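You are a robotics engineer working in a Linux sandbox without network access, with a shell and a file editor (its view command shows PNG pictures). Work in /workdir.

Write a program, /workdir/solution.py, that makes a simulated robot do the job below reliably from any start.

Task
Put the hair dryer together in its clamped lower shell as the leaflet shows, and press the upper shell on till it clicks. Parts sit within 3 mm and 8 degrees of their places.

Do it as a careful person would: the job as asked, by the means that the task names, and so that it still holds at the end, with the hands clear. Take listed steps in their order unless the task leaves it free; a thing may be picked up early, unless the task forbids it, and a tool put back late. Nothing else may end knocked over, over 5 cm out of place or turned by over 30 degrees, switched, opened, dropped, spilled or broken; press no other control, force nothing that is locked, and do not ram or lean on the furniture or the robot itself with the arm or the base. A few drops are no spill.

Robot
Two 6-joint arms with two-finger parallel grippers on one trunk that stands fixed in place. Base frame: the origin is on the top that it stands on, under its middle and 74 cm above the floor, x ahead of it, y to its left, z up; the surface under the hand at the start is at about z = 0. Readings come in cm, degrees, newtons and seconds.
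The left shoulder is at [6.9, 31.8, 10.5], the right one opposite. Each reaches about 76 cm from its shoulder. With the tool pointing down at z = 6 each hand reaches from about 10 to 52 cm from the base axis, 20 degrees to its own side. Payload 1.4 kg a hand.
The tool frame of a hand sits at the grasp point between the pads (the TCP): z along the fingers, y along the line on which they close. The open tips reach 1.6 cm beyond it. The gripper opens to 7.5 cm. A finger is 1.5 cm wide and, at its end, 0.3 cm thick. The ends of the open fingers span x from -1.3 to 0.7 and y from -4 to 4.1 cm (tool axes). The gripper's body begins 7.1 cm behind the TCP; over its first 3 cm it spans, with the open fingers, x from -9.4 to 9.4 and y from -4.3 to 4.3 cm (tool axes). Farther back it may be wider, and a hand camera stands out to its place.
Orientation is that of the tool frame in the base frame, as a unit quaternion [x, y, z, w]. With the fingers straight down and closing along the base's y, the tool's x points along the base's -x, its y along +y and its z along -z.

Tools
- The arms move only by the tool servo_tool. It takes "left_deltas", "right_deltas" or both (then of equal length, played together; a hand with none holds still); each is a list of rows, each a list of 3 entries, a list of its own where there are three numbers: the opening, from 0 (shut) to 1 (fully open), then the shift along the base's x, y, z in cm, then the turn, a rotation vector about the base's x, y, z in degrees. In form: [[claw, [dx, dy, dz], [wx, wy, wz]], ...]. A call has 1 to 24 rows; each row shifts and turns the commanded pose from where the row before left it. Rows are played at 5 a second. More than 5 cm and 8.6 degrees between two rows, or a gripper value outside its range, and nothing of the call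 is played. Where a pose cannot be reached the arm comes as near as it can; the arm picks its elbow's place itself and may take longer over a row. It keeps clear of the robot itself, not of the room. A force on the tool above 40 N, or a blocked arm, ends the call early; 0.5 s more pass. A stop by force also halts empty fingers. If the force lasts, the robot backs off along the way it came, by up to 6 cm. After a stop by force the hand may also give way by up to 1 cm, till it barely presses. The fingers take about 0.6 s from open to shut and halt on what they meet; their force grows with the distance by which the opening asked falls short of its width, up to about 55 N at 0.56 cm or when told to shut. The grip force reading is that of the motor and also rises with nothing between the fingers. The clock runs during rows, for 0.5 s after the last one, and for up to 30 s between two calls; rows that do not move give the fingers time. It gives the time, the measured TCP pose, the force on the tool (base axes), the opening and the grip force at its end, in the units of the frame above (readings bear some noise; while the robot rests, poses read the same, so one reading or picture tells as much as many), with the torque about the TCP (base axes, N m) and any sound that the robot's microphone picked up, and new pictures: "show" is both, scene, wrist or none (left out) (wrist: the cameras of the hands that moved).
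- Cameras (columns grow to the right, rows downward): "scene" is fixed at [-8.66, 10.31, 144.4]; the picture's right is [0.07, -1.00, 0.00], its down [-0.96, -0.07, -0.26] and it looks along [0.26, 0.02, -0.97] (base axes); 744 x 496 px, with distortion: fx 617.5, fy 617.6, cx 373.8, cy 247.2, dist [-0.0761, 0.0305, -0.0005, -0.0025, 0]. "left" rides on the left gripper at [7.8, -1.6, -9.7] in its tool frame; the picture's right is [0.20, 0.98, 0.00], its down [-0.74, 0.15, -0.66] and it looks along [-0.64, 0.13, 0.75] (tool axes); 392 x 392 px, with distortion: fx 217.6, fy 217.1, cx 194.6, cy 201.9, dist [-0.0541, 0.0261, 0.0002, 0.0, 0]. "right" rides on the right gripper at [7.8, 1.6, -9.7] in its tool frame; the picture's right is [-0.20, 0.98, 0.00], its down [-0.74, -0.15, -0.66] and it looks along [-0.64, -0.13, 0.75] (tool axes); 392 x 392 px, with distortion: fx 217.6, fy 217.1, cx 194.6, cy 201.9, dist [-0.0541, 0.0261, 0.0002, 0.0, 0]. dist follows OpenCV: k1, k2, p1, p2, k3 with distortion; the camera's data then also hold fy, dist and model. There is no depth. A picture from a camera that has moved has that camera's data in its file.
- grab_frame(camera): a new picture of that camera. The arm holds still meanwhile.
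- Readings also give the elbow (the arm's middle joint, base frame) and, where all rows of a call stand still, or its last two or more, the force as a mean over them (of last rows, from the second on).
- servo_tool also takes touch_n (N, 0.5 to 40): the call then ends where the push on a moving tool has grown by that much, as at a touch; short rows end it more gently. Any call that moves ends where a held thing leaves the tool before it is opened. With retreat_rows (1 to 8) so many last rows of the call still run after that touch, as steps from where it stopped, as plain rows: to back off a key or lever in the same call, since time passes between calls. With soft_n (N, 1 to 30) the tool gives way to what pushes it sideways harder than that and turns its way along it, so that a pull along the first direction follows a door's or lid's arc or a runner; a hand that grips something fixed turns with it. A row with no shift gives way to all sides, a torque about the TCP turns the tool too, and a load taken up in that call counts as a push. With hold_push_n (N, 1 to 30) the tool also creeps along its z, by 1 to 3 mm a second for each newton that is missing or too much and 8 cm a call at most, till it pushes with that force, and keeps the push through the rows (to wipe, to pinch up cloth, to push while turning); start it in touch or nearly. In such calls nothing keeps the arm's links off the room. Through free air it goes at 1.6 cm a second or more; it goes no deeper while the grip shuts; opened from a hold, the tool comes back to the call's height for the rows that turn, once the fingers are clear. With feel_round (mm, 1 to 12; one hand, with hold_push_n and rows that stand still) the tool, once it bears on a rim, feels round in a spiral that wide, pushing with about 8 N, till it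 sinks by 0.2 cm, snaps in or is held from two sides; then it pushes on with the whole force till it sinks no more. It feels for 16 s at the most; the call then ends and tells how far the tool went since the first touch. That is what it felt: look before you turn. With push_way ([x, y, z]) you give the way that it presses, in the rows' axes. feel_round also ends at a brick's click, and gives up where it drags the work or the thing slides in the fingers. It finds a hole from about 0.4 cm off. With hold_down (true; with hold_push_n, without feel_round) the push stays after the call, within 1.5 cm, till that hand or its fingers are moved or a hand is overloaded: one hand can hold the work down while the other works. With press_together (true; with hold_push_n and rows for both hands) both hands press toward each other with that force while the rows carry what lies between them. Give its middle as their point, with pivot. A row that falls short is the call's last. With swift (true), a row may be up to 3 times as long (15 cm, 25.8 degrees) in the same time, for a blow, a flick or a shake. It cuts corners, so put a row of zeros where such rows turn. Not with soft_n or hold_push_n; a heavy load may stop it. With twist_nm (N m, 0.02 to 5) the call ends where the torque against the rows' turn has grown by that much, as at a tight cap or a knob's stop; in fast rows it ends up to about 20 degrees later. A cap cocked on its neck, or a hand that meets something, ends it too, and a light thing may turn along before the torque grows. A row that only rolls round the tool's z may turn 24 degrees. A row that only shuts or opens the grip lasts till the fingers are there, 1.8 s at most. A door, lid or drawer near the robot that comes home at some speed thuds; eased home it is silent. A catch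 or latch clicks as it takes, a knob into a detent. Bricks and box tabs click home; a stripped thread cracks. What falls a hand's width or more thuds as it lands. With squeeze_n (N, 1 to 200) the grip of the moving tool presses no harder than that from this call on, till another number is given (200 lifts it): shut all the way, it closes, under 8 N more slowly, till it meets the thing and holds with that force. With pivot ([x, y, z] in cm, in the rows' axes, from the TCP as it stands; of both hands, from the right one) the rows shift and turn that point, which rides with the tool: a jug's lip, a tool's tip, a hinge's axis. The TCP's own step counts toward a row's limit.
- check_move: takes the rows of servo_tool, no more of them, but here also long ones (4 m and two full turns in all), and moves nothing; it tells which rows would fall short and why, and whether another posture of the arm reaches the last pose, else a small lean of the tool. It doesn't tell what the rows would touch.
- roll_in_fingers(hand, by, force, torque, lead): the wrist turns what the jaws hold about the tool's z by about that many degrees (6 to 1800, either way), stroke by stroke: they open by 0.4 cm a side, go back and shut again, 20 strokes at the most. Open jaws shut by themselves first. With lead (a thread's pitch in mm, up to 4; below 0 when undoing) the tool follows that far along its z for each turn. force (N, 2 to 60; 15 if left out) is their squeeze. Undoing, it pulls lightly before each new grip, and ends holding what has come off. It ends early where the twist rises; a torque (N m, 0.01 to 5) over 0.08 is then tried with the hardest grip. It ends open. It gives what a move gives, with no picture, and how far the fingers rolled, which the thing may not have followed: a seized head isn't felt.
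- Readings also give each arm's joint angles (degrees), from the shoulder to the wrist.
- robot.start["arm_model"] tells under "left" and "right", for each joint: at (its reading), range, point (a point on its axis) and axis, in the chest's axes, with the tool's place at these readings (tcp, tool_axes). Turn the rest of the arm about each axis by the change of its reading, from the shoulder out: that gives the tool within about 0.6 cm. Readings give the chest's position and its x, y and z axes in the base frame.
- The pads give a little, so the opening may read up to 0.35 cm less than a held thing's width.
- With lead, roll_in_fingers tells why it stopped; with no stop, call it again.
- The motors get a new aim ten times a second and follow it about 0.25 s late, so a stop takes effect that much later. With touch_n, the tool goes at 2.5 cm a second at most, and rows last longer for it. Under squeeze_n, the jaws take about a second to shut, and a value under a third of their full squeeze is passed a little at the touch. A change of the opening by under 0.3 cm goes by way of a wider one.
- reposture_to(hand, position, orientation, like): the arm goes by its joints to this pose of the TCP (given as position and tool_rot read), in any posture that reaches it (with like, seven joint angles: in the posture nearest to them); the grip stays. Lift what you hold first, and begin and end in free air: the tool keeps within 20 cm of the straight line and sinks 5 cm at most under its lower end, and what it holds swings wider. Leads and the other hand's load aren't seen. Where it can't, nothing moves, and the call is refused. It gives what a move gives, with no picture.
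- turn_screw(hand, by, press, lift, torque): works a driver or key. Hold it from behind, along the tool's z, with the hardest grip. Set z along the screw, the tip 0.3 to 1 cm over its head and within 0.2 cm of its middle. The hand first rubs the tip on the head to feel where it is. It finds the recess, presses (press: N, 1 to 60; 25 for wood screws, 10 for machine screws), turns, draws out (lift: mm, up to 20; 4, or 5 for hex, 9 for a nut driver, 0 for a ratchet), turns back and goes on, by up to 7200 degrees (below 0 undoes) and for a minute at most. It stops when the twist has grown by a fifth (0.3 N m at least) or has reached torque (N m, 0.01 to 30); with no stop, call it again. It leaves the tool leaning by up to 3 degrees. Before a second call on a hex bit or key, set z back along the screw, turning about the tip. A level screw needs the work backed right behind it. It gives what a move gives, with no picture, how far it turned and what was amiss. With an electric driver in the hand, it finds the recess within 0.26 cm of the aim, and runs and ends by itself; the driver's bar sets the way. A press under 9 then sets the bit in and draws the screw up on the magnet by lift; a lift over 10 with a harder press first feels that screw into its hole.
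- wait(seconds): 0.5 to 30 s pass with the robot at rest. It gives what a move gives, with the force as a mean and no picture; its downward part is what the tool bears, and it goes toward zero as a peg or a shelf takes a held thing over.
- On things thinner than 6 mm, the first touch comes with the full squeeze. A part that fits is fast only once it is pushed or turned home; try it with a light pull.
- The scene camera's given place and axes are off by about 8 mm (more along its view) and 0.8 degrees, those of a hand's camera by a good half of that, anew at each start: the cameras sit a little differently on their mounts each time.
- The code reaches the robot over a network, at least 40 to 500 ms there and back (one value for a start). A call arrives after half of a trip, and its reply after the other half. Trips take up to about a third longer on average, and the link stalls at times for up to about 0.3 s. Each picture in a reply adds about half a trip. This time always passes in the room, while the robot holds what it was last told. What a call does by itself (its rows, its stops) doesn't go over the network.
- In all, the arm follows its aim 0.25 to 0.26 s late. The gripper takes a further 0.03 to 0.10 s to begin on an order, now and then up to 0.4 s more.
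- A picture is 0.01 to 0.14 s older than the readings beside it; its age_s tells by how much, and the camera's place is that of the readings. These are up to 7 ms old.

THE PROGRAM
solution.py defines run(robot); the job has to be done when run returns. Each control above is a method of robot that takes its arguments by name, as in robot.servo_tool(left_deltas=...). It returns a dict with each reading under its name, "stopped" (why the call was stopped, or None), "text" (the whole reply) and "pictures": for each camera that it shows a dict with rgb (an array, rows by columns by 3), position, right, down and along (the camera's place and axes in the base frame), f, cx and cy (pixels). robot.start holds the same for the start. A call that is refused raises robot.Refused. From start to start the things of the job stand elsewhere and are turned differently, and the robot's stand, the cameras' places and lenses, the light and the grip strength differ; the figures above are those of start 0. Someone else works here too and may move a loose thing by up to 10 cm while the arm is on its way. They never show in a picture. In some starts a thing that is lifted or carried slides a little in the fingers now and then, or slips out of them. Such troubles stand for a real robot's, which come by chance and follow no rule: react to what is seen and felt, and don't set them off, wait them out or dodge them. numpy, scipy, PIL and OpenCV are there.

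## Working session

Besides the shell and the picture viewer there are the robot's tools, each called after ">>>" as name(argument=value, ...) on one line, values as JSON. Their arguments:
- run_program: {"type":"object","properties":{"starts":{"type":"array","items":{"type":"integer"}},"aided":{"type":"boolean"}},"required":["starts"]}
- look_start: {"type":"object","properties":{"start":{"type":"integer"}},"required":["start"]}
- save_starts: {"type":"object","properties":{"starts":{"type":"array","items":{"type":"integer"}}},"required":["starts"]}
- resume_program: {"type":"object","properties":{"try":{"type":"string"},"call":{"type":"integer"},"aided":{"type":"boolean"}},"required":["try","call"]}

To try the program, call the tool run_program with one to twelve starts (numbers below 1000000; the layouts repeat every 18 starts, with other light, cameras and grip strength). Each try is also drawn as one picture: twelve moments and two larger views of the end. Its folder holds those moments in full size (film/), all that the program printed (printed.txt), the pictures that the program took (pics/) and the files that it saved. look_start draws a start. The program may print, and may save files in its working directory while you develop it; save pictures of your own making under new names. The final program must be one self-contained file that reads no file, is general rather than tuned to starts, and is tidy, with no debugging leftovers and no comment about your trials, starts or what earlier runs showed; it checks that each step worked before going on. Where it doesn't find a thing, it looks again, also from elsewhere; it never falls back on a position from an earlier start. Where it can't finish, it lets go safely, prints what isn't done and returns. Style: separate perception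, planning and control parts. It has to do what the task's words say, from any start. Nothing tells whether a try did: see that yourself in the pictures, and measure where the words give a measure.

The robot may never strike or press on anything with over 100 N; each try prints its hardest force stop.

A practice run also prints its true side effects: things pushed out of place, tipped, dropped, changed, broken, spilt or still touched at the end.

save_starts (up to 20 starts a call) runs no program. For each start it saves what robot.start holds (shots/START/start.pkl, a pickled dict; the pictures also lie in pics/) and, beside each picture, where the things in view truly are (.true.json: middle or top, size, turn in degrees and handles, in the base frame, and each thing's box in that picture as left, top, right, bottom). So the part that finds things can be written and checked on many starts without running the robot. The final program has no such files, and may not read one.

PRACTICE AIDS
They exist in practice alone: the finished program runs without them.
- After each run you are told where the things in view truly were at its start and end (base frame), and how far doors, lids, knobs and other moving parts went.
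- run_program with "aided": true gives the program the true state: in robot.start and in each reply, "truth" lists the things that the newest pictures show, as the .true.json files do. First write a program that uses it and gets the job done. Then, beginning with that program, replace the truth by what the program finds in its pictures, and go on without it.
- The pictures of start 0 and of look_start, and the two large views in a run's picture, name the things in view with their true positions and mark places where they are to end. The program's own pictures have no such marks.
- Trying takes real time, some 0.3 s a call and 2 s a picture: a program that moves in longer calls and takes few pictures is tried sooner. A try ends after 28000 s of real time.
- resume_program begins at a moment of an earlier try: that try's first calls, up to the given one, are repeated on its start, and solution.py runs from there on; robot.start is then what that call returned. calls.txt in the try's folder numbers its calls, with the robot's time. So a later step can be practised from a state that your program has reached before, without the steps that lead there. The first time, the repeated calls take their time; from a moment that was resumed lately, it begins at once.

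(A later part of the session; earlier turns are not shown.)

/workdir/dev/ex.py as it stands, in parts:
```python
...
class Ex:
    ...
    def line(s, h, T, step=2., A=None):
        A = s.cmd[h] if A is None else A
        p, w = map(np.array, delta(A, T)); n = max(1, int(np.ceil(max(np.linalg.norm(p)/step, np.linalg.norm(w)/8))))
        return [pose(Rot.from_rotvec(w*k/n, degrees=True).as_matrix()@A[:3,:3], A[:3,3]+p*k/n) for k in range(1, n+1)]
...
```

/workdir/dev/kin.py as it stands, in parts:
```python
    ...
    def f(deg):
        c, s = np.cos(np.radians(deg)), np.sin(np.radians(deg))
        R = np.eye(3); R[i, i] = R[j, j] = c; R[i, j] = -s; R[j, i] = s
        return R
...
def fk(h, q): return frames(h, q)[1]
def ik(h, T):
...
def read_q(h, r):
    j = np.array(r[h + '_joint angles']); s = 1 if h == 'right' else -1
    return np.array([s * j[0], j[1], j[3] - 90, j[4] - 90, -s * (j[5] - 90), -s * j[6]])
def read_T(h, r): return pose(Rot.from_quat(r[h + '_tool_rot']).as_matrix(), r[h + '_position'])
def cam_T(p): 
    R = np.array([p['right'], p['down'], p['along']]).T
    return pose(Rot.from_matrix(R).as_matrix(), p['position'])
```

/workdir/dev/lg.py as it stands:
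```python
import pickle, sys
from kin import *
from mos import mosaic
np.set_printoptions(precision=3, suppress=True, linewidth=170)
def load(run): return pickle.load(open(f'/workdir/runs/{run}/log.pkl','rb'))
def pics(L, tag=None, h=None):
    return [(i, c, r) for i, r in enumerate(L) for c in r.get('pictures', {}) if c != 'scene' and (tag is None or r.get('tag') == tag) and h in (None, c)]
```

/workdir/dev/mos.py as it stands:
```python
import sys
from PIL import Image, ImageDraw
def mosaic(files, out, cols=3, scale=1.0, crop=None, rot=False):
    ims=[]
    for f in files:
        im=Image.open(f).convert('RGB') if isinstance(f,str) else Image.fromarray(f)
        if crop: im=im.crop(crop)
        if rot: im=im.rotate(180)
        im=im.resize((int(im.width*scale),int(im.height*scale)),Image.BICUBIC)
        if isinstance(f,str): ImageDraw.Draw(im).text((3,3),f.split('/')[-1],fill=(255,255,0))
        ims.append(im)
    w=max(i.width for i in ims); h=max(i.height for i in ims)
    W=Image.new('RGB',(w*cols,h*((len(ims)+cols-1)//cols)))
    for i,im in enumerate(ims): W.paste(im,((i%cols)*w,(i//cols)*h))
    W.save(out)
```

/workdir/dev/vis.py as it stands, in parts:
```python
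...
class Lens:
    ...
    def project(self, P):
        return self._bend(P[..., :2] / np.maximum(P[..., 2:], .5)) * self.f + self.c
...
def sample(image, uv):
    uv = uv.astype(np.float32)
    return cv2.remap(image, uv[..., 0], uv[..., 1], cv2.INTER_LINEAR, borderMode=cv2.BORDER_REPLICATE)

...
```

>>> run_program(starts=[4,23], aided=true)

```text
start 4: the program ran to its end; ended at 353 s after 256 calls; force stops 0; side effects: none; picture: runs/007_start4/film.png
truly, at the start (base frame, cm): nozzle grille middle [31.5, 39.0, 3.0], turned -90.0 degrees; lint filter middle [32.5, 44.0, 4.1], turned -90.0 degrees; intake grille middle [32.5, 49.0, 4.1], turned -90.0 degrees; heater coil middle [44.3, 62.3, 2.6], turned -125.0 degrees; fan motor middle [23.9, 55.7, 3.6], turned -176.0 degrees; cool-air button middle [8.2, 8.2, 1.6], turned 179.0 degrees; heat switch middle [19.1, 1.1, 1.6], turned 45.0 degrees; speed switch middle [55.8, -15.6, 1.6], turned -6.0 degrees; capacitor middle [40.7, 2.9, 1.1], turned -29.0 degrees; cord sleeve middle [32.7, -32.7, 1.2], turned -83.0 degrees; upper dryer shell middle [40.1, -15.5, 2.2], turned -90.0 degrees; clean sled middle [30.0, 91.0, 1.6], turned -90.0 degrees; taped drive lid middle [42.1, 87.0, 2.5], turned -90.0 degrees
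truly, at the end (base frame, cm): nozzle grille middle [31.5, 39.0, 3.0], turned -90.0 degrees; lint filter middle [32.5, 44.0, 4.1], turned -90.0 degrees; intake grille middle [32.5, 49.0, 4.1], turned -90.0 degrees; heater coil middle [44.3, 62.3, 2.6], turned -125.0 degrees; fan motor middle [23.9, 55.7, 3.6], turned -176.0 degrees; cool-air button middle [8.2, 8.2, 1.6], turned 179.0 degrees; heat switch middle [19.1, 1.1, 1.6], turned 45.0 degrees; speed switch middle [55.8, -15.6, 1.6], turned -6.0 degrees; capacitor middle [40.7, 2.9, 1.1], turned -29.0 degrees; cord sleeve middle [32.7, -32.7, 1.2], turned -83.0 degrees; upper dryer shell middle [40.1, -15.5, 2.2], turned -90.0 degrees; leaflet middle [60.7, 18.9, 13.3], turned -93.0 degrees
1 None left cmd [33.  19.  12.5] err [ 0.15 -0.24  0.13] [ 0.1  0.5 -0.3] F [3.1, -1.4, 0.3] op 7.49 t 4.1

start 23: the program ran to its end; ended at 340 s after 256 calls; force stops 0; side effects: none; picture: runs/007_start23/film.png
truly, at the start (base frame, cm): nozzle grille middle [31.5, 39.0, 3.0], turned -90.0 degrees; lint filter middle [32.5, 44.0, 4.1], turned -90.0 degrees; intake grille middle [32.5, 49.0, 4.1], turned -90.0 degrees; heater coil middle [20.8, 58.3, 2.6], turned -60.0 degrees; fan motor middle [59.2, 54.9, 3.6], turned 96.0 degrees; cool-air button middle [28.4, 6.9, 1.6], turned 131.0 degrees; heat switch middle [28.5, -30.7, 1.7], turned 138.0 degrees; speed switch middle [41.1, 9.6, 1.6], turned -124.0 degrees; capacitor middle [31.2, 25.9, 1.7], turned -91.0 degrees; cord sleeve middle [15.2, -17.3, 1.2], turned -29.0 degrees; upper dryer shell middle [41.1, -16.6, 2.2], turned -89.0 degrees; clean sled middle [30.0, 91.0, 1.6], turned -90.0 degrees; taped drive lid middle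 [42.1, 87.0, 2.5], turned -90.0 degrees
truly, at the end (base frame, cm): nozzle grille middle [31.5, 39.0, 3.0], turned -90.0 degrees; lint filter middle [32.5, 44.0, 4.1], turned -90.0 degrees; intake grille middle [32.5, 49.0, 4.1], turned -90.0 degrees; heater coil middle [20.8, 58.3, 2.6], turned -60.0 degrees; fan motor middle [59.2, 54.9, 3.6], turned 96.0 degrees; cool-air button middle [28.4, 6.9, 1.6], turned 131.0 degrees; heat switch middle [28.5, -30.7, 1.7], turned 138.0 degrees; speed switch middle [41.1, 9.6, 1.6], turned -124.0 degrees; capacitor middle [31.2, 25.9, 1.7], turned -91.0 degrees; upper dryer shell middle [41.1, -16.6, 2.2], turned -89.0 degrees; leaflet middle [59.4, 17.9, 13.3], turned -97.0 degrees
1 None left cmd [33.  19.  12.5] err [ 0.09  0.04 -0.  ] [-0.1  0.5 -0.1] F [2.0, 0.1, 0.3] op 7.48 t 4.1
```

```bash
cd /workdir && cat > tmp/j1.py <<'E'
import sys; sys.path.insert(0,'dev')
from lg import *
import matplotlib; matplotlib.use('Agg'); import matplotlib.pyplot as plt
E
python tmp/j1.py 2>&1 | tail -1; cat > tmp/j1.py <<'E'
import sys; sys.path.insert(0,'dev')
from lg import *
np.set_printoptions(precision=2,linewidth=250)
h='left'
def qread(r):
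    T=read_T(h,r); q=ik(h,T); qj=read_q(h,r)
    J=np.array([(np.r_[fk(h,q+d*1e-3)[:3,3]-T[:3,3],Rot.from_matrix(fk(h,q+d*1e-3)[:3,:3]@T[:3,:3].T).as_rotvec(degrees=True)])*1e3 for d in np.eye(6)]).T
    W=J.T@np.diag(1/np.array([.005]*3+[.035]*3)**2)@J
    return q+np.linalg.solve(W+np.eye(6)/.03**2,(qj-q)/.03**2)
for run in ('007_start4','007_start23'):
    L=load(run); print(run); q0=ik(h,L[1]['cmd'][h])
    for j in (0,1,2,3,5):
        R=[r for r in L if r.get('tag')==f'stair{j}']
        if run=='007_start4': print(j,'cmd ',np.array([ik(h,r['cmd'][h])[j]-q0[j] for r in R]))
        print(j,'read',np.array([qread(r)[j]-q0[j] for r in R]))
    for tag in ('approach2','approach6','dither'):
        E=np.array([qread(r)-ik(h,r['cmd'][h]) for r in L if r.get('tag')==tag]); print(tag); print(E.T)
    for k in range(3):
        R=[r for r in L if r.get('tag')==f'down{k}']; print('down',k); print(np.array([read_T(h,r)[:3,3]-r['cmd'][h][:3,3] for r in R]).T)
E
python tmp/j1.py
```

```text
ModuleNotFoundError: No module named 'matplotlib'
007_start4
0 cmd  [ 0.08  0.16  0.24  0.32  0.4   0.48  0.56  0.64  0.72  0.8   0.72  0.64  0.56  0.48  0.4   0.32  0.24  0.16  0.08  0.   -0.08 -0.16 -0.24 -0.32 -0.4  -0.48 -0.56 -0.64 -0.56 -0.48 -0.4  -0.32 -0.24 -0.16 -0.08  0.  ]
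0 read [-0.15 -0.05  0.07  0.18  0.21  0.58  0.58  0.58  0.71  0.78  0.76  0.75  0.58  0.58  0.52  0.45  0.44  0.28  0.3   0.29  0.15  0.1   0.06  0.02 -0.15 -0.15 -0.24 -0.54 -0.55 -0.43 -0.39 -0.4  -0.31 -0.31 -0.26 -0.25]
1 cmd  [ 0.13  0.26  0.39  0.52  0.65  0.78  0.91  1.04  1.17  1.3   1.17  1.04  0.91  0.78  0.65  0.52  0.39  0.26  0.13  0.   -0.13 -0.26 -0.39 -0.52 -0.65 -0.78 -0.91 -1.04 -0.91 -0.78 -0.65 -0.52 -0.39 -0.26 -0.13  0.  ]
1 read [ 0.06  0.07  0.08  0.11  0.32  0.34  0.34  0.34  0.34  0.34  0.34  0.36  0.36  0.33  0.31  0.33  0.33  0.34  0.36  0.35  0.34  0.14  0.16  0.17  0.13  0.11  0.07 -0.26 -0.26 -0.27 -0.27 -0.24 -0.24 -0.25 -0.25 -0.2 ]
2 cmd  [ 0.13  0.26  0.39  0.52  0.65  0.78  0.91  1.04  1.17  1.3   1.17  1.04  0.91  0.78  0.65  0.52  0.39  0.26  0.13  0.   -0.13 -0.26 -0.39 -0.52 -0.65 -0.78 -0.91 -1.04 -0.91 -0.78 -0.65 -0.52 -0.39 -0.26 -0.13  0.  ]
2 read [ 0.13  0.14  0.23  0.21  0.25  0.32  0.74  0.76  0.75  1.2   1.25  1.21  1.22  1.21  1.17  1.17  1.09  0.75  0.74  0.73  0.54  0.22  0.19  0.17 -0.12 -0.67 -0.69 -0.75 -0.76 -0.75 -0.75 -0.36  0.2   0.21  0.21  0.34]
3 cmd  [ 0.08  0.16  0.24  0.32  0.4   0.48  0.56  0.64  0.72  0.8   0.72  0.64  0.56  0.48  0.4   0.32  0.24  0.16  0.08  0.   -0.08 -0.16 -0.24 -0.32 -0.4  -0.48 -0.56 -0.64 -0.56 -0.48 -0.4  -0.32 -0.24 -0.16 -0.08  0.  ]
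3 read [-0.39  0.17  0.15  0.13  0.12  0.13  0.13  0.13  0.44  0.44  0.46  0.46  0.36  0.38  0.4   0.39  0.14  0.14  0.16  0.16  0.16  0.12  0.15  0.04 -0.05 -0.04 -0.19 -0.19 -0.19 -0.2  -0.18 -0.19 -0.18 -0.2  -0.17 -0.17]
5 cmd  [ 0.08  0.16  0.24  0.32  0.4   0.48  0.56  0.64  0.72  0.8   0.72  0.64  0.56  0.48  0.4   0.32  0.24  0.16  0.08  0.   -0.08 -0.16 -0.24 -0.32 -0.4  -0.48 -0.56 -0.64 -0.56 -0.48 -0.4  -0.32 -0.24 -0.16 -0.08  0.  ]
5 read [ 0.28  0.28  0.28  0.28  0.3   0.41  0.52  0.52  0.52  0.52  0.52  0.52  0.52  0.52  0.43  0.38  0.38  0.36  0.39  0.   -0.   -0.01 -0.01  0.   -0.23 -0.23 -0.23 -0.23 -0.23 -0.23 -0.2  -0.22 -0.2  -0.2  -0.21  0.02]
approach2
[[-0.56 -0.19 -0.03 -0.51 -0.16 -0.34 -0.48 -0.   -0.54  0.11 -0.11 -0.69]
 [-0.71  0.73  0.86  0.49  0.36 -0.89  0.64 -0.42  0.8   0.91 -0.58 -0.8 ]
 [-0.19  0.45 -0.41 -0.76  0.72 -0.13 -0.29  0.03  0.45  0.09 -0.46 -0.48]
 [ 0.17  0.25 -0.39  0.7  -0.18 -0.34 -0.2   0.95 -0.2   0.25  0.19 -0.09]
 [ 0.45  0.46  0.57 -0.2   0.59 -0.23  0.46  0.33 -0.12 -0.22 -0.43 -0.05]
 [ 0.78  0.59  0.05  0.78  0.69  0.18 -0.18  0.4   0.63 -0.22  0.28  0.81]]
approach6
[[-0.39 -0.41 -0.17 -0.23  0.11 -0.12  0.11  0.01 -0.17 -0.33 -0.11 -0.32]
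 [-0.55 -0.56 -0.31 -0.51  0.73 -0.54  0.97  0.72 -0.6  -0.64 -0.64  0.53]
 [ 0.7   0.61  0.16 -0.47  0.19  0.3  -0.07  0.09 -0.14 -0.28 -0.57 -0.4 ]
 [-0.5  -0.41  0.54  0.34 -0.06  0.53  0.21  0.02  0.15  0.3   0.52  0.48]
 [-0.29 -0.26 -0.06 -0.51  0.59  0.69 -0.14 -0.19 -0.01  0.25 -0.44 -0.15]
 [ 0.53 -0.39  0.19 -0.28 -0.27  0.61  0.53 -0.24  0.04  0.58 -0.49  0.15]]
dither
[[-0.28 -0.07 -0.2  -0.16 -0.02 -0.08 -0.12 -0.18  0.1  -0.13 -0.06  0.04]
 [ 0.18  0.11 -0.25 -0.04 -0.23 -0.33 -0.15  0.04 -0.32 -0.07 -0.24 -0.06]
 [-0.31  0.    0.11  0.05  0.05 -0.21  0.1   0.07  0.09 -0.32  0.35 -0.01]
 [ 0.14  0.09  0.1   0.1   0.23  0.17  0.17  0.13 -0.08  0.24 -0.06  0.02]
 [-0.06  0.13  0.12  0.21  0.06 -0.13 -0.03  0.18 -0.08 -0.02 -0.06 -0.19]
 [ 0.2   0.19  0.13  0.1   0.03 -0.12  0.16  0.13  0.02  0.01  0.15 -0.08]]
down 0
[[-0.14  0.03 -0.06 -0.01  0.01 -0.01 -0.05 -0.14 -0.16 -0.12 -0.19 -0.04]
 [ 0.07  0.02  0.03 -0.01 -0.04  0.06  0.06  0.03  0.05  0.06  0.03 -0.01]
 [ 0.05  0.24  0.1   0.18  0.25  0.2   0.28  0.19  0.06  0.08  0.11  0.21]]
down 1
[[ 0.03 -0.13 -0.06 -0.09 -0.03 -0.08  0.04 -0.06  0.03 -0.03 -0.09 -0.02]
 [-0.05  0.04  0.02  0.   -0.01 -0.02 -0.01  0.02  0.03 -0.03  0.    0.01]
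 [ 0.3   0.11  0.12  0.    0.17  0.19  0.2   0.14  0.25  0.22  0.21  0.3 ]]
down 2
[[ 0.02 -0.1  -0.06 -0.06 -0.06 -0.01 -0.05 -0.05 -0.01  0.    0.01  0.  ]
 [-0.08  0.01  0.08  0.    0.01  0.07  0.03 -0.02 -0.05 -0.02 -0.06 -0.03]
 [ 0.16  0.12  0.04  0.18  0.15  0.19  0.11  0.27  0.29  0.3   0.21  0.34]]
007_start23
0 read [ 0.27  0.33  0.31  0.41  0.38  0.42  0.5   0.5   0.54  0.59  0.59  0.56  0.56  0.47  0.47  0.4   0.31  0.3   0.29  0.12  0.11  0.   -0.11 -0.23 -0.45 -0.45 -0.53 -0.53 -0.53 -0.52 -0.45 -0.46 -0.4  -0.4  -0.36 -0.21]
1 read [ 0.41  0.46  0.44  0.43  0.43  0.48  0.57  0.57  0.57  0.73  0.75  0.73  0.73  0.72  0.73  0.73  0.72  0.71  0.68  0.68  0.52  0.51  0.49  0.14  0.21  0.2  -0.42 -0.55 -0.53 -0.54 -0.56 -0.52 -0.54 -0.5  -0.51 -0.28]
2 read [ 0.01  0.02  0.39  0.38  0.38  0.38  0.83  0.83  0.92  0.93  0.93  0.94  0.95  0.94  0.93  0.69  0.36  0.35  0.32  0.32  0.29  0.29  0.14  0.08 -0.07 -0.08 -0.47 -0.48 -0.48 -0.49 -0.46 -0.51 -0.45 -0.24 -0.16  0.04]
3 read [-0.15 -0.18  0.03  0.    0.   -0.02  0.5   0.51  0.48  0.48  0.48  0.48  0.5   0.5   0.5   0.49  0.3   0.33  0.31  0.32 -0.09 -0.09 -0.09 -0.09 -0.09 -0.66 -0.68 -0.67 -0.66 -0.68 -0.67 -0.67 -0.67 -0.67 -0.27 -0.29]
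5 read [-0.02 -0.02 -0.   -0.    0.27  0.27  0.27  0.27  0.27  0.38  0.38  0.38  0.35  0.37  0.37  0.37  0.35  0.35  0.08  0.08  0.08  0.08  0.08  0.03 -0.22 -0.22 -0.22 -0.23 -0.23 -0.23 -0.23 -0.23 -0.23 -0.21 -0.21 -0.21]
approach2
[[-0.32  0.29 -0.03 -0.34  0.17 -0.36 -0.35  0.14 -0.4   0.08 -0.36 -0.38]
 [-0.5   0.88  0.7   0.43  0.65 -0.65  0.87 -0.5   0.82  0.63 -0.59 -0.54]
 [-0.43  0.12 -0.38 -0.11  0.42 -0.44 -0.66  0.26  0.49  0.52 -0.42 -0.5 ]
 [ 0.26  0.45 -0.25  0.16 -0.15 -0.26  0.    0.37 -0.09 -0.26  0.33 -0.04]
 [ 0.38  0.05  0.46 -0.3   0.09 -0.51  0.28  0.23 -0.26 -0.22 -0.34 -0.17]
 [ 0.46  0.32 -0.05  0.43  0.27  0.15 -0.55  0.33  0.36 -0.05  0.45  0.51]]
approach6
[[-0.33 -0.41  0.21 -0.47  0.12  0.28  0.07  0.07  0.19 -0.46 -0.33  0.08]
 [-0.39 -0.44 -0.48 -0.54  0.69 -0.17  0.77  0.76 -0.54 -0.29 -0.41  0.72]
 [ 0.48  0.41  0.45 -0.47  0.23 -0.12  0.23  0.38 -0.42 -0.7  -0.68 -0.66]
 [-0.3  -0.34  0.26  0.45 -0.13  0.66 -0.02 -0.2   0.38  0.58  0.47  0.61]
 [-0.24 -0.12 -0.34 -0.01  0.22  0.2  -0.2  -0.12 -0.36  0.33 -0.23 -0.3 ]
 [ 0.29 -0.5  -0.52 -0.01 -0.37  0.27  0.6  -0.32 -0.38  0.75 -0.38 -0.41]]
dither
[[-0.07 -0.08 -0.18 -0.19 -0.17 -0.07 -0.01  0.03 -0.18 -0.06 -0.12 -0.16]
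 [ 0.19 -0.02  0.19  0.2   0.15  0.12 -0.    0.05  0.16 -0.01  0.03 -0.08]
 [-0.22 -0.07  0.03 -0.07 -0.27 -0.02  0.01  0.   -0.23 -0.03  0.05  0.15]
 [ 0.19  0.04  0.12  0.25  0.21  0.28  0.01  0.02  0.1   0.09  0.14  0.21]
 [-0.06  0.04  0.06 -0.01 -0.    0.09 -0.11 -0.09  0.11 -0.21 -0.04  0.02]
 [ 0.15  0.03  0.23  0.18  0.1  -0.12 -0.16 -0.17 -0.01 -0.01  0.08  0.17]]
down 0
[[-0.05 -0.03  0.04  0.03  0.08  0.03  0.04  0.02  0.03  0.05  0.02  0.05]
 [ 0.05 -0.04 -0.05 -0.05 -0.05 -0.03 -0.05 -0.04 -0.07 -0.04 -0.02 -0.05]
 [ 0.12  0.21  0.28  0.27  0.28  0.23  0.34  0.26  0.34  0.31  0.33  0.44]]
down 1
[[ 0.02  0.04 -0.04 -0.02 -0.02 -0.02 -0.04 -0.03  0.03 -0.04  0.02 -0.04]
 [-0.05 -0.02 -0.05 -0.07 -0.04 -0.06 -0.05 -0.03 -0.03 -0.03 -0.04  0.01]
 [ 0.31  0.21  0.16  0.25  0.2   0.23  0.19  0.17  0.23  0.19  0.33  0.3 ]]
down 2
[[-0.06 -0.01  0.01 -0.05  0.07  0.   -0.03 -0.03 -0.04 -0.04 -0.06 -0.01]
 [-0.01 -0.02 -0.03 -0.08 -0.03 -0.05 -0.07 -0.02 -0.01  0.01 -0.03 -0.03]
 [ 0.22  0.22  0.32  0.23  0.31  0.26  0.22  0.22  0.18  0.26  0.29  0.32]]
```

```bash
cd /workdir
cat > tmp/c6.py <<'E'
import sys,json; sys.path.insert(0,'dev')
from lg import *
import cv2,glob
def feat(rgb):
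    l=np.log(rgb+12.); return np.stack([l.mean(-1),l[...,0]-l[...,1],l[...,1]-l[...,2]],-1)
rows={}; tiles=[]
for s in list(range(24))+[27]:
    st=pickle.load(open(f'shots/{s}/start.pkl','rb'))
    for c,p in st['pictures'].items():
        F=feat(cv2.GaussianBlur(p['rgb'].astype(np.float32),(0,0),.6)); f=F.reshape(-1,3)
        m=(f[:,0]>4.6)&(f[:,2]>.1)&(f[:,2]<.5)&(abs(f[:,1])<.2)
        t=np.median(f[m],0)
        for _ in range(3):
            m=(f[:,0]>4.5)&(np.hypot(f[:,1]-t[1],f[:,2]-t[2])<.05); t=np.median(f[m],0)
        print(s,c,t.round(2),m.mean().round(2),end=' | ')
        for th in json.load(open(f'shots/{s}/pics/000_{c}.true.json'))['things']:
            x0,y0,x1,y1=th['box']; b=(F[y0:y1+1,x0:x1+1]-t).reshape(-1,3)
            d={'heat switch':(0,1,0),'speed switch':(0,0,1),'capacitor':(0,1,1),'cool-air button':(0,-1,0),'cord sleeve':(-1,0,0),'upper dryer shell':(-1,0,0),'fan motor':(.3,0,-1),'heater coil':(0,.5,1)}.get(th['name'])
            if d and len(b)>20: k=np.argsort(b@d)[-len(b)//4:]; rows.setdefault(th['name'],[]).append(np.median(b[k],0))
        b=f-t; m=(b[:,1]<-.2)&(b[:,2]<-.3)&(b[:,0]>-1)
        if m.sum()>300: rows.setdefault('blue',[]).append(np.median(b[m],0))
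    print()
for k,v in rows.items(): print(k,len(v),np.percentile(v,[10,50,90],axis=0).T.round(2).tolist())
E
python tmp/c6.py
```

```text
0 scene [5.28 0.02 0.18] 0.32 | 0 right [5.3  0.08 0.19] 0.23 | Traceback (most recent call last):
  File "/workdir/tmp/c6.py", line 17, in <module>
    x0,y0,x1,y1=th['box']; b=(F[y0:y1+1,x0:x1+1]-t).reshape(-1,3)
                ~~^^^^^^^
KeyError: 'box'
```

```bash
cd /workdir && sed -i "s/x0,y0,x1,y1=th\['box'\];/x0,y0,x1,y1=th.get('box',(0,0,0,0));/" tmp/c6.py && python tmp/c6.py
```

```text
0 scene [5.28 0.02 0.18] 0.32 | 0 right [5.3  0.08 0.19] 0.23 | 0 left [ 5.25 -0.03  0.15] 0.6 | 
1 scene [5.19 0.07 0.15] 0.39 | 1 right [5.1  0.01 0.13] 0.22 | 1 left [5.13 0.04 0.16] 0.61 | 
2 scene [5.   0.03 0.17] 0.24 | 2 right [5.02 0.03 0.18] 0.25 | 2 left [5.14 0.02 0.16] 0.16 | 
3 scene [5.13 0.01 0.16] 0.3 | 3 right [5.25 0.01 0.16] 0.23 | 3 left [ 5.15 -0.01  0.17] 0.17 | 
4 scene [ 5.12 -0.03  0.1 ] 0.47 | 4 right [5.3  0.01 0.13] 0.24 | 4 left [ 5.4  -0.02  0.11] 0.6 | 
5 scene [5.09 0.02 0.15] 0.41 | 5 right [ 5.14 -0.04  0.15] 0.24 | 5 left [5.1  0.02 0.15] 0.58 | 
6 scene [5.04 0.06 0.22] 0.4 | 6 right [4.87 0.02 0.19] 0.21 | 6 left [5.08 0.   0.17] 0.59 | 
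7 scene [5.19 0.04 0.2 ] 0.33 | 7 right [5.06 0.02 0.15] 0.23 | 7 left [4.81 0.07 0.19] 0.17 | 
8 scene [5.3  0.03 0.15] 0.26 | 8 right [5.1  0.04 0.17] 0.22 | 8 left [5.29 0.04 0.14] 0.58 | 
9 scene [5.13 0.01 0.11] 0.42 | 9 right [5.22 0.03 0.12] 0.5 | 9 left [ 5.46 -0.03  0.1 ] 0.17 | 
10 scene [5.24 0.02 0.2 ] 0.25 | 10 right [5.02 0.01 0.11] 0.3 | 10 left [5.12 0.01 0.19] 0.23 | 
11 scene [ 5.22 -0.06  0.11] 0.41 | 11 right [ 5.27 -0.01  0.15] 0.23 | 11 left [ 5.41 -0.01  0.12] 0.52 | 
12 scene [5.07 0.02 0.14] 0.43 | 12 right [4.97 0.03 0.15] 0.21 | 12 left [5.2  0.07 0.16] 0.63 | 
13 scene [5.03 0.04 0.17] 0.35 | 13 right [ 5.16 -0.04  0.15] 0.25 | 13 left [5.1  0.02 0.17] 0.19 | 
14 scene [5.17 0.01 0.13] 0.36 | 14 right [5.21 0.   0.16] 0.23 | 14 left [5.2  0.08 0.19] 0.6 | 
15 scene [5.27 0.02 0.14] 0.21 | 15 right [5.24 0.03 0.15] 0.22 | 15 left [5.47 0.   0.1 ] 0.04 | 
16 scene [5.09 0.04 0.14] 0.32 | 16 right [4.98 0.03 0.15] 0.25 | 16 left [ 5.05 -0.02  0.14] 0.21 | 
17 scene [ 5.06 -0.01  0.15] 0.2 | 17 right [ 5.07 -0.01  0.16] 0.22 | 17 left [ 5.25 -0.01  0.14] 0.14 | 
18 scene [5.03 0.06 0.2 ] 0.32 | 18 right [4.89 0.03 0.2 ] 0.23 | 18 left [5.14 0.06 0.18] 0.58 | 
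19 scene [5.08 0.   0.14] 0.26 | 19 right [ 5.11 -0.    0.14] 0.22 | 19 left [5.17 0.05 0.13] 0.61 | 
20 scene [ 5.15 -0.03  0.11] 0.23 | 20 right [5.02 0.04 0.15] 0.25 | 20 left [ 5.23 -0.03  0.12] 0.15 | 
21 scene [ 5.14 -0.01  0.08] 0.21 | 21 right [ 5.15 -0.01  0.09] 0.22 | 21 left [ 5.28 -0.    0.13] 0.17 | 
22 scene [ 5.05 -0.01  0.15] 0.25 | 22 right [ 5.12 -0.    0.16] 0.23 | 22 left [ 5.16 -0.    0.19] 0.56 | 
23 scene [ 5.04 -0.01  0.11] 0.22 | 23 right [ 4.95 -0.01  0.13] 0.24 | 23 left [ 5.08 -0.02  0.1 ] 0.58 | 
27 scene [ 4.93 -0.01  0.17] 0.41 | 27 right [ 5.04 -0.01  0.16] 0.48 | 27 left [5.26 0.02 0.17] 0.21 | 
heater coil 35 [[-1.07, -0.92, -0.78], [0.06, 0.08, 0.09], [0.07, 0.11, 0.16]]
fan motor 34 [[-0.46, 0.07, 0.17], [-0.03, -0.03, -0.02], [-0.09, -0.06, -0.05]]
cool-air button 23 [[-0.84, -0.62, -0.5], [-0.8, -0.73, -0.66], [-0.18, -0.16, -0.14]]
heat switch 28 [[-1.12, -0.91, -0.61], [0.72, 0.8, 0.93], [-0.07, -0.03, 0.04]]
speed switch 24 [[-0.9, -0.55, -0.38], [0.13, 0.15, 0.16], [0.76, 0.89, 1.01]]
capacitor 24 [[-1.06, -0.42, -0.31], [0.43, 0.47, 0.53], [0.39, 0.52, 0.72]]
cord sleeve 31 [[-1.27, -1.03, -0.85], [-0.06, -0.05, -0.04], [-0.15, -0.12, -0.09]]
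upper dryer shell 45 [[-1.62, -1.31, -1.15], [-0.1, -0.06, -0.05], [-0.2, -0.17, -0.13]]
blue 73 [[-0.6, -0.51, -0.34], [-0.34, -0.33, -0.32], [-0.35, -0.34, -0.33]]
```

```bash
mkdir -p /workdir/src && cd /workdir && rm -f tmp/fix.pkl tmp/fix2.pkl tmp/all?.png && cat > src/10_geometry.py <<'E'
"""Assemble a hair dryer in its clamped lower shell with two light arms.

Perception  finds the workplace and the parts by fitting shape models to the pictures. One Kalman filter holds
            their poses together with the errors of the arms and cameras.
Planning    chooses views, grips (by way of the table where one grip will not do) and clear paths.
Control     moves the arms, checks each grip and each fit, and tries again where one fails.

Lengths are in cm, angles in degrees, poses are 4 x 4 matrices. The dryer's frame has its origin on the table under
the crossing of barrel and handle, y toward the nozzle and x away from the handle. A fitted part has the same axes.
"""
from dataclasses import dataclass, field
from functools import cached_property, partial

import cv2
import numpy as np
from scipy.spatial import ConvexHull
from scipy.spatial.transform import Rotation

# ======================================================================================================================
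# Geometry
# ======================================================================================================================

DEG = np.pi / 180


def turn(axis, degrees):
    angle = np.radians(degrees)
    T = np.tile(np.eye(4), np.shape(angle) + (1, 1))
    i, j = (axis + 1) % 3, (axis + 2) % 3
    T[..., i, i] = T[..., j, j] = np.cos(angle)
    T[..., j, i], T[..., i, j] = np.sin(angle), -np.sin(angle)
    return T


rx, ry, rz = (partial(turn, axis) for axis in range(3))


def shift(x=0., y=0., z=0.):
    xyz = np.stack(np.broadcast_arrays(x, y, z), -1)
    T = np.tile(np.eye(4), xyz.shape[:-1] + (1, 1))
    T[..., :3, 3] = xyz
    return T


def pose(rotation, position):
    T = shift(*np.moveaxis(np.asarray(position, float), -1, 0))
    T[..., :3, :3] = rotation.as_matrix()
    return T


inv = np.linalg.inv


def apply(T, points):
    offset = T[..., None, :3, 3] if T.ndim > 2 else T[:3, 3]
    return np.asarray(points, float) @ T[..., :3, :3].swapaxes(-1, -2) + offset


def length(v):
    return np.sqrt(np.square(v).sum(-1))


def unit(v):
    return v / (length(v)[..., None] + 1e-12)


def twist(x):
    """Pose from a shift and a rotation vector in radians."""
    return pose(Rotation.from_rotvec(x[..., 3:]), x[..., :3])


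def untwist(T):
    return np.concatenate([T[..., :3, 3], Rotation.from_matrix(T[..., :3, :3]).as_rotvec()], -1)


def difference(A, B):
    """Shift and turn (degrees) along the base's axes that take A to B."""
    rotation = Rotation.from_matrix(B[..., :3, :3] @ A[..., :3, :3].swapaxes(-1, -2))
    return np.concatenate([B[..., :3, 3] - A[..., :3, 3], rotation.as_rotvec(degrees=True)], -1)


def stepped(T, step):
    """The pose that differs from T by that shift and turn."""
    step = np.asarray(step, float)
    rotation = Rotation.from_rotvec(step[..., 3:], degrees=True) * Rotation.from_matrix(T[:3, :3])
    return pose(rotation, T[:3, 3] + step[..., :3])


def tilt_of(T):
    return np.degrees(np.arccos(np.clip(T[..., 2, 2], -1, 1)))


def grid(*axes):
    return np.stack(np.meshgrid(*axes, indexing='ij'), -1).reshape(-1, len(axes)).astype(float)


# ======================================================================================================================
# The robot
# ======================================================================================================================

HANDS = ('left', 'right')
BASE = {'left': np.array([6., 30., 10.5]), 'right': np.array([6., -30., 10.5])}
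AXES = (2, 1, 1, 1, 0, 2)
LINKS = np.array([[2, 0, 0], [0, 0, 26.4], [24.5, 0, 6], [0, 0, -7.4], [0, 0, 0], [-4.4, 0, -16.63]])
LINK_MASSES = (0, 1.5, 1., .4, .4, .8)
JOINT_LOW = np.array([-148., -88., -66., -178., -88., -118.])
JOINT_HIGH = np.array([148., 118., 85., -2., 88., 118.])
DOWN = np.diag([-1., 1., -1., 1.])
FULL_OPENING = 7.5
TIP = 1.6

# Sections of a finger: z, back edge, front edge, inner face, outer face (the last two from the jaw's plane).
FINGER = np.array([[TIP, -.67, .6, 0, .256], [-1.14, -3.02, .635, .07, .716], [-3.42, -5.14, .665, .24, 1.635],
                   [-5.04, -7.19, .685, .345, 2.274], [-6.18, -9.5, .7, .42, 2.4]])

# Balls (x, y, z, radius) that cover the links, each in its link's frame, and the hand without its fingers.
LINK_BALLS = [np.array(balls, float) for balls in (
    [[0, 0, -6.5, 4.5], [1, 0, -1, 5]],
    [[0, 0, 6, 3.7], [0, 0, 11, 3.5], [0, 0, 16, 3.5], [0, 0, 21, 3.8], [0, 0, 26.4, 4.8]],
    [[3, 0, 5, 4.5], [9, 0, 6, 3.3], [14, 0, 6, 3.3], [19, 0, 6, 3.3], [24.5, 0, 6, 4]],
    [[0, 0, -6, 3.8], [5, 0, -7.4, 4.2]])]
PALM_BALLS = np.array([[-4.4, 0, -14, 3.4], [-4.4, 0, -10.8, 3.6], [2, 0, -12.5, 1.5], [5, 0, -11.8, 1.5]]
                      + [[x, y, -7.9, 1.2] for x in (-8.5, -4.4, -.2) for y in (-3.5, 0, 3.5)])
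CAMERA_BALL = {'left': [8.8, -1.8, -10.8, 2.4], 'right': [8.8, 1.8, -10.8, 2.4]}
ARM_BALL_COUNT = sum(map(len, LINK_BALLS))


def link_frames(hand, q):
    """Frames of the six links and of the tool for joint angles q."""
    T, frames = shift(*BASE[hand]), []
    for k, (axis, link) in enumerate(zip(AXES, LINKS)):
        frames.append(T @ turn(axis, q[..., k]))
        T = frames[-1] @ shift(*link)
    return frames + [T @ DOWN]


def tool_pose(hand, q):
    return link_frames(hand, q)[-1]


def joint_angles(hand, T):
    """Inverse kinematics; not a number where T is out of reach."""
    R = (T @ DOWN)[..., :3, :3]
    wrist = T[..., :3, 3] - R @ LINKS[5] - BASE[hand]
    swing = np.arctan2(wrist[..., 1], wrist[..., 0])
    M = rz(-swing / DEG)[..., :3, :3] @ R
    pitch = np.arctan2(M[..., 0, 2], M[..., 2, 2])
    out = length(wrist[..., :2]) - LINKS[3, 2] * np.sin(pitch) - LINKS[0, 0]
    up = wrist[..., 2] - LINKS[3, 2] * np.cos(pitch)
    upper, lower = length(LINKS[1]), length(LINKS[2])
    cosine = (out ** 2 + up ** 2 - upper ** 2 - lower ** 2) / (2 * upper * lower)
    bend = np.arccos(np.where(abs(cosine) <= 1, cosine, np.nan))
    shoulder = np.arctan2(out, up) - np.arctan2(lower * np.sin(bend), upper + lower * cosine)
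    elbow = bend - np.arctan2(LINKS[2, 0], LINKS[2, 2])
    side, roll = -np.arcsin(np.clip(M[..., 1, 2], -1, 1)), np.arctan2(M[..., 1, 0], M[..., 1, 1])
    return np.stack([swing, shoulder, elbow, pitch - shoulder - elbow, side, roll], -1) / DEG


def joint_room(q):
    """Degrees that are left to the nearest joint limit."""
    return np.nan_to_num(np.minimum(q - JOINT_LOW, JOINT_HIGH - q).min(-1), nan=-99.)


def gravity_torques(hand, q):
    frames = link_frames(hand, q)
    middles = np.array([apply(T, link / 2) for T, link in zip(frames, LINKS)])
    return np.array([np.cross(LINK_MASSES[k:] @ (middles[k:] - frames[k][:3, 3]), [0, 0, -.0981]) @ frames[k][:3, axis]
                     for k, axis in enumerate(AXES)])


def finger_balls(opening):
    balls = []
    for z in (1.45, 1., .45, -.2, -1.1, -2.2, -3.5, -5., -6.2):
        back, front, inner, outer = (np.interp(-z, -FINGER[:, 0], column) for column in FINGER.T[1:])
        radius = (outer - inner) / 2
        for x in np.linspace(back + radius, front - radius, 3 if z > -3 else 4):
            balls += [[x, side * (opening / 2 + inner + radius), z, radius] for side in (-1, 1)]
    return np.array(balls)


def robot_balls(hand, q, opening, load=()):
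    """Centres and radii of the balls that cover an arm, its hand and a load given in the tool's frame."""
    frames = link_frames(hand, q)
    tool = np.vstack([PALM_BALLS, CAMERA_BALL[hand], finger_balls(opening), *load])
    sets = list(zip(frames, LINK_BALLS)) + [(frames[-1], tool)]
    return (np.concatenate([apply(T, balls[:, :3]) for T, balls in sets], -2),
            np.concatenate([balls[:, 3] for _, balls in sets]))


E
cat > tmp/l1.py <<'E'
import sys; sys.path.insert(0,'dev')
from dbg import *
from rig import *
L=load('005_start3'); B=pickle.load(open('tmp/B_005_start3.pkl','rb')); t=[t for r in L for t in r.get('truth',[]) if t['name']=='leaflet'][0]; print(t)
W=pose(rz(t['yaw']+90),[*t['centre'][:2],0]); ims=[]
def rect(p,C):
    v,u=np.mgrid[32:-3:-.05,24:-24:-.05]; a=np.radians(25)
    P=np.stack([-9.65+v*np.sin(a),u,v*np.cos(a)],-1); uv=Lens(p).project(apply(inv(C)@W,P)); im=sample(p['rgb'],uv).copy()
    for k in range(-20,21,5): cv2.line(im,(int((24-k)*20),0),(int((24-k)*20),15),(255,0,0),2)
    for k in range(0,31,5): cv2.line(im,(0,int((32-k)*20)),(15,int((32-k)*20)),(255,0,0),2)
    return im
for s in (2,7,13,16):
    import json
    st=pickle.load(open(f'shots/{s}/start.pkl','rb')); t=[t for f in ('left','right','scene') for t in json.load(open(f'shots/{s}/pics/000_{f}.true.json'))['things'] if t['name']=='leaflet'][0]
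    W=pose(rz(t['yaw']+90),[*t['centre'][:2],0]); p=st['pictures']['scene']; ims.append(rect(p,cam_T(p)))
mosaic(ims,'tmp/a.png',cols=2,scale=.8)
E
rm -f tmp/a.png; python tmp/l1.py
```

```text
{'name': 'leaflet', 'centre': [60.4, 10.7, 13.3], 'size': [42.0, 19.3, 26.5], 'yaw': -91.0, 'tilt': 0, 'foot_top_z': [0.0, 26.5]}
```

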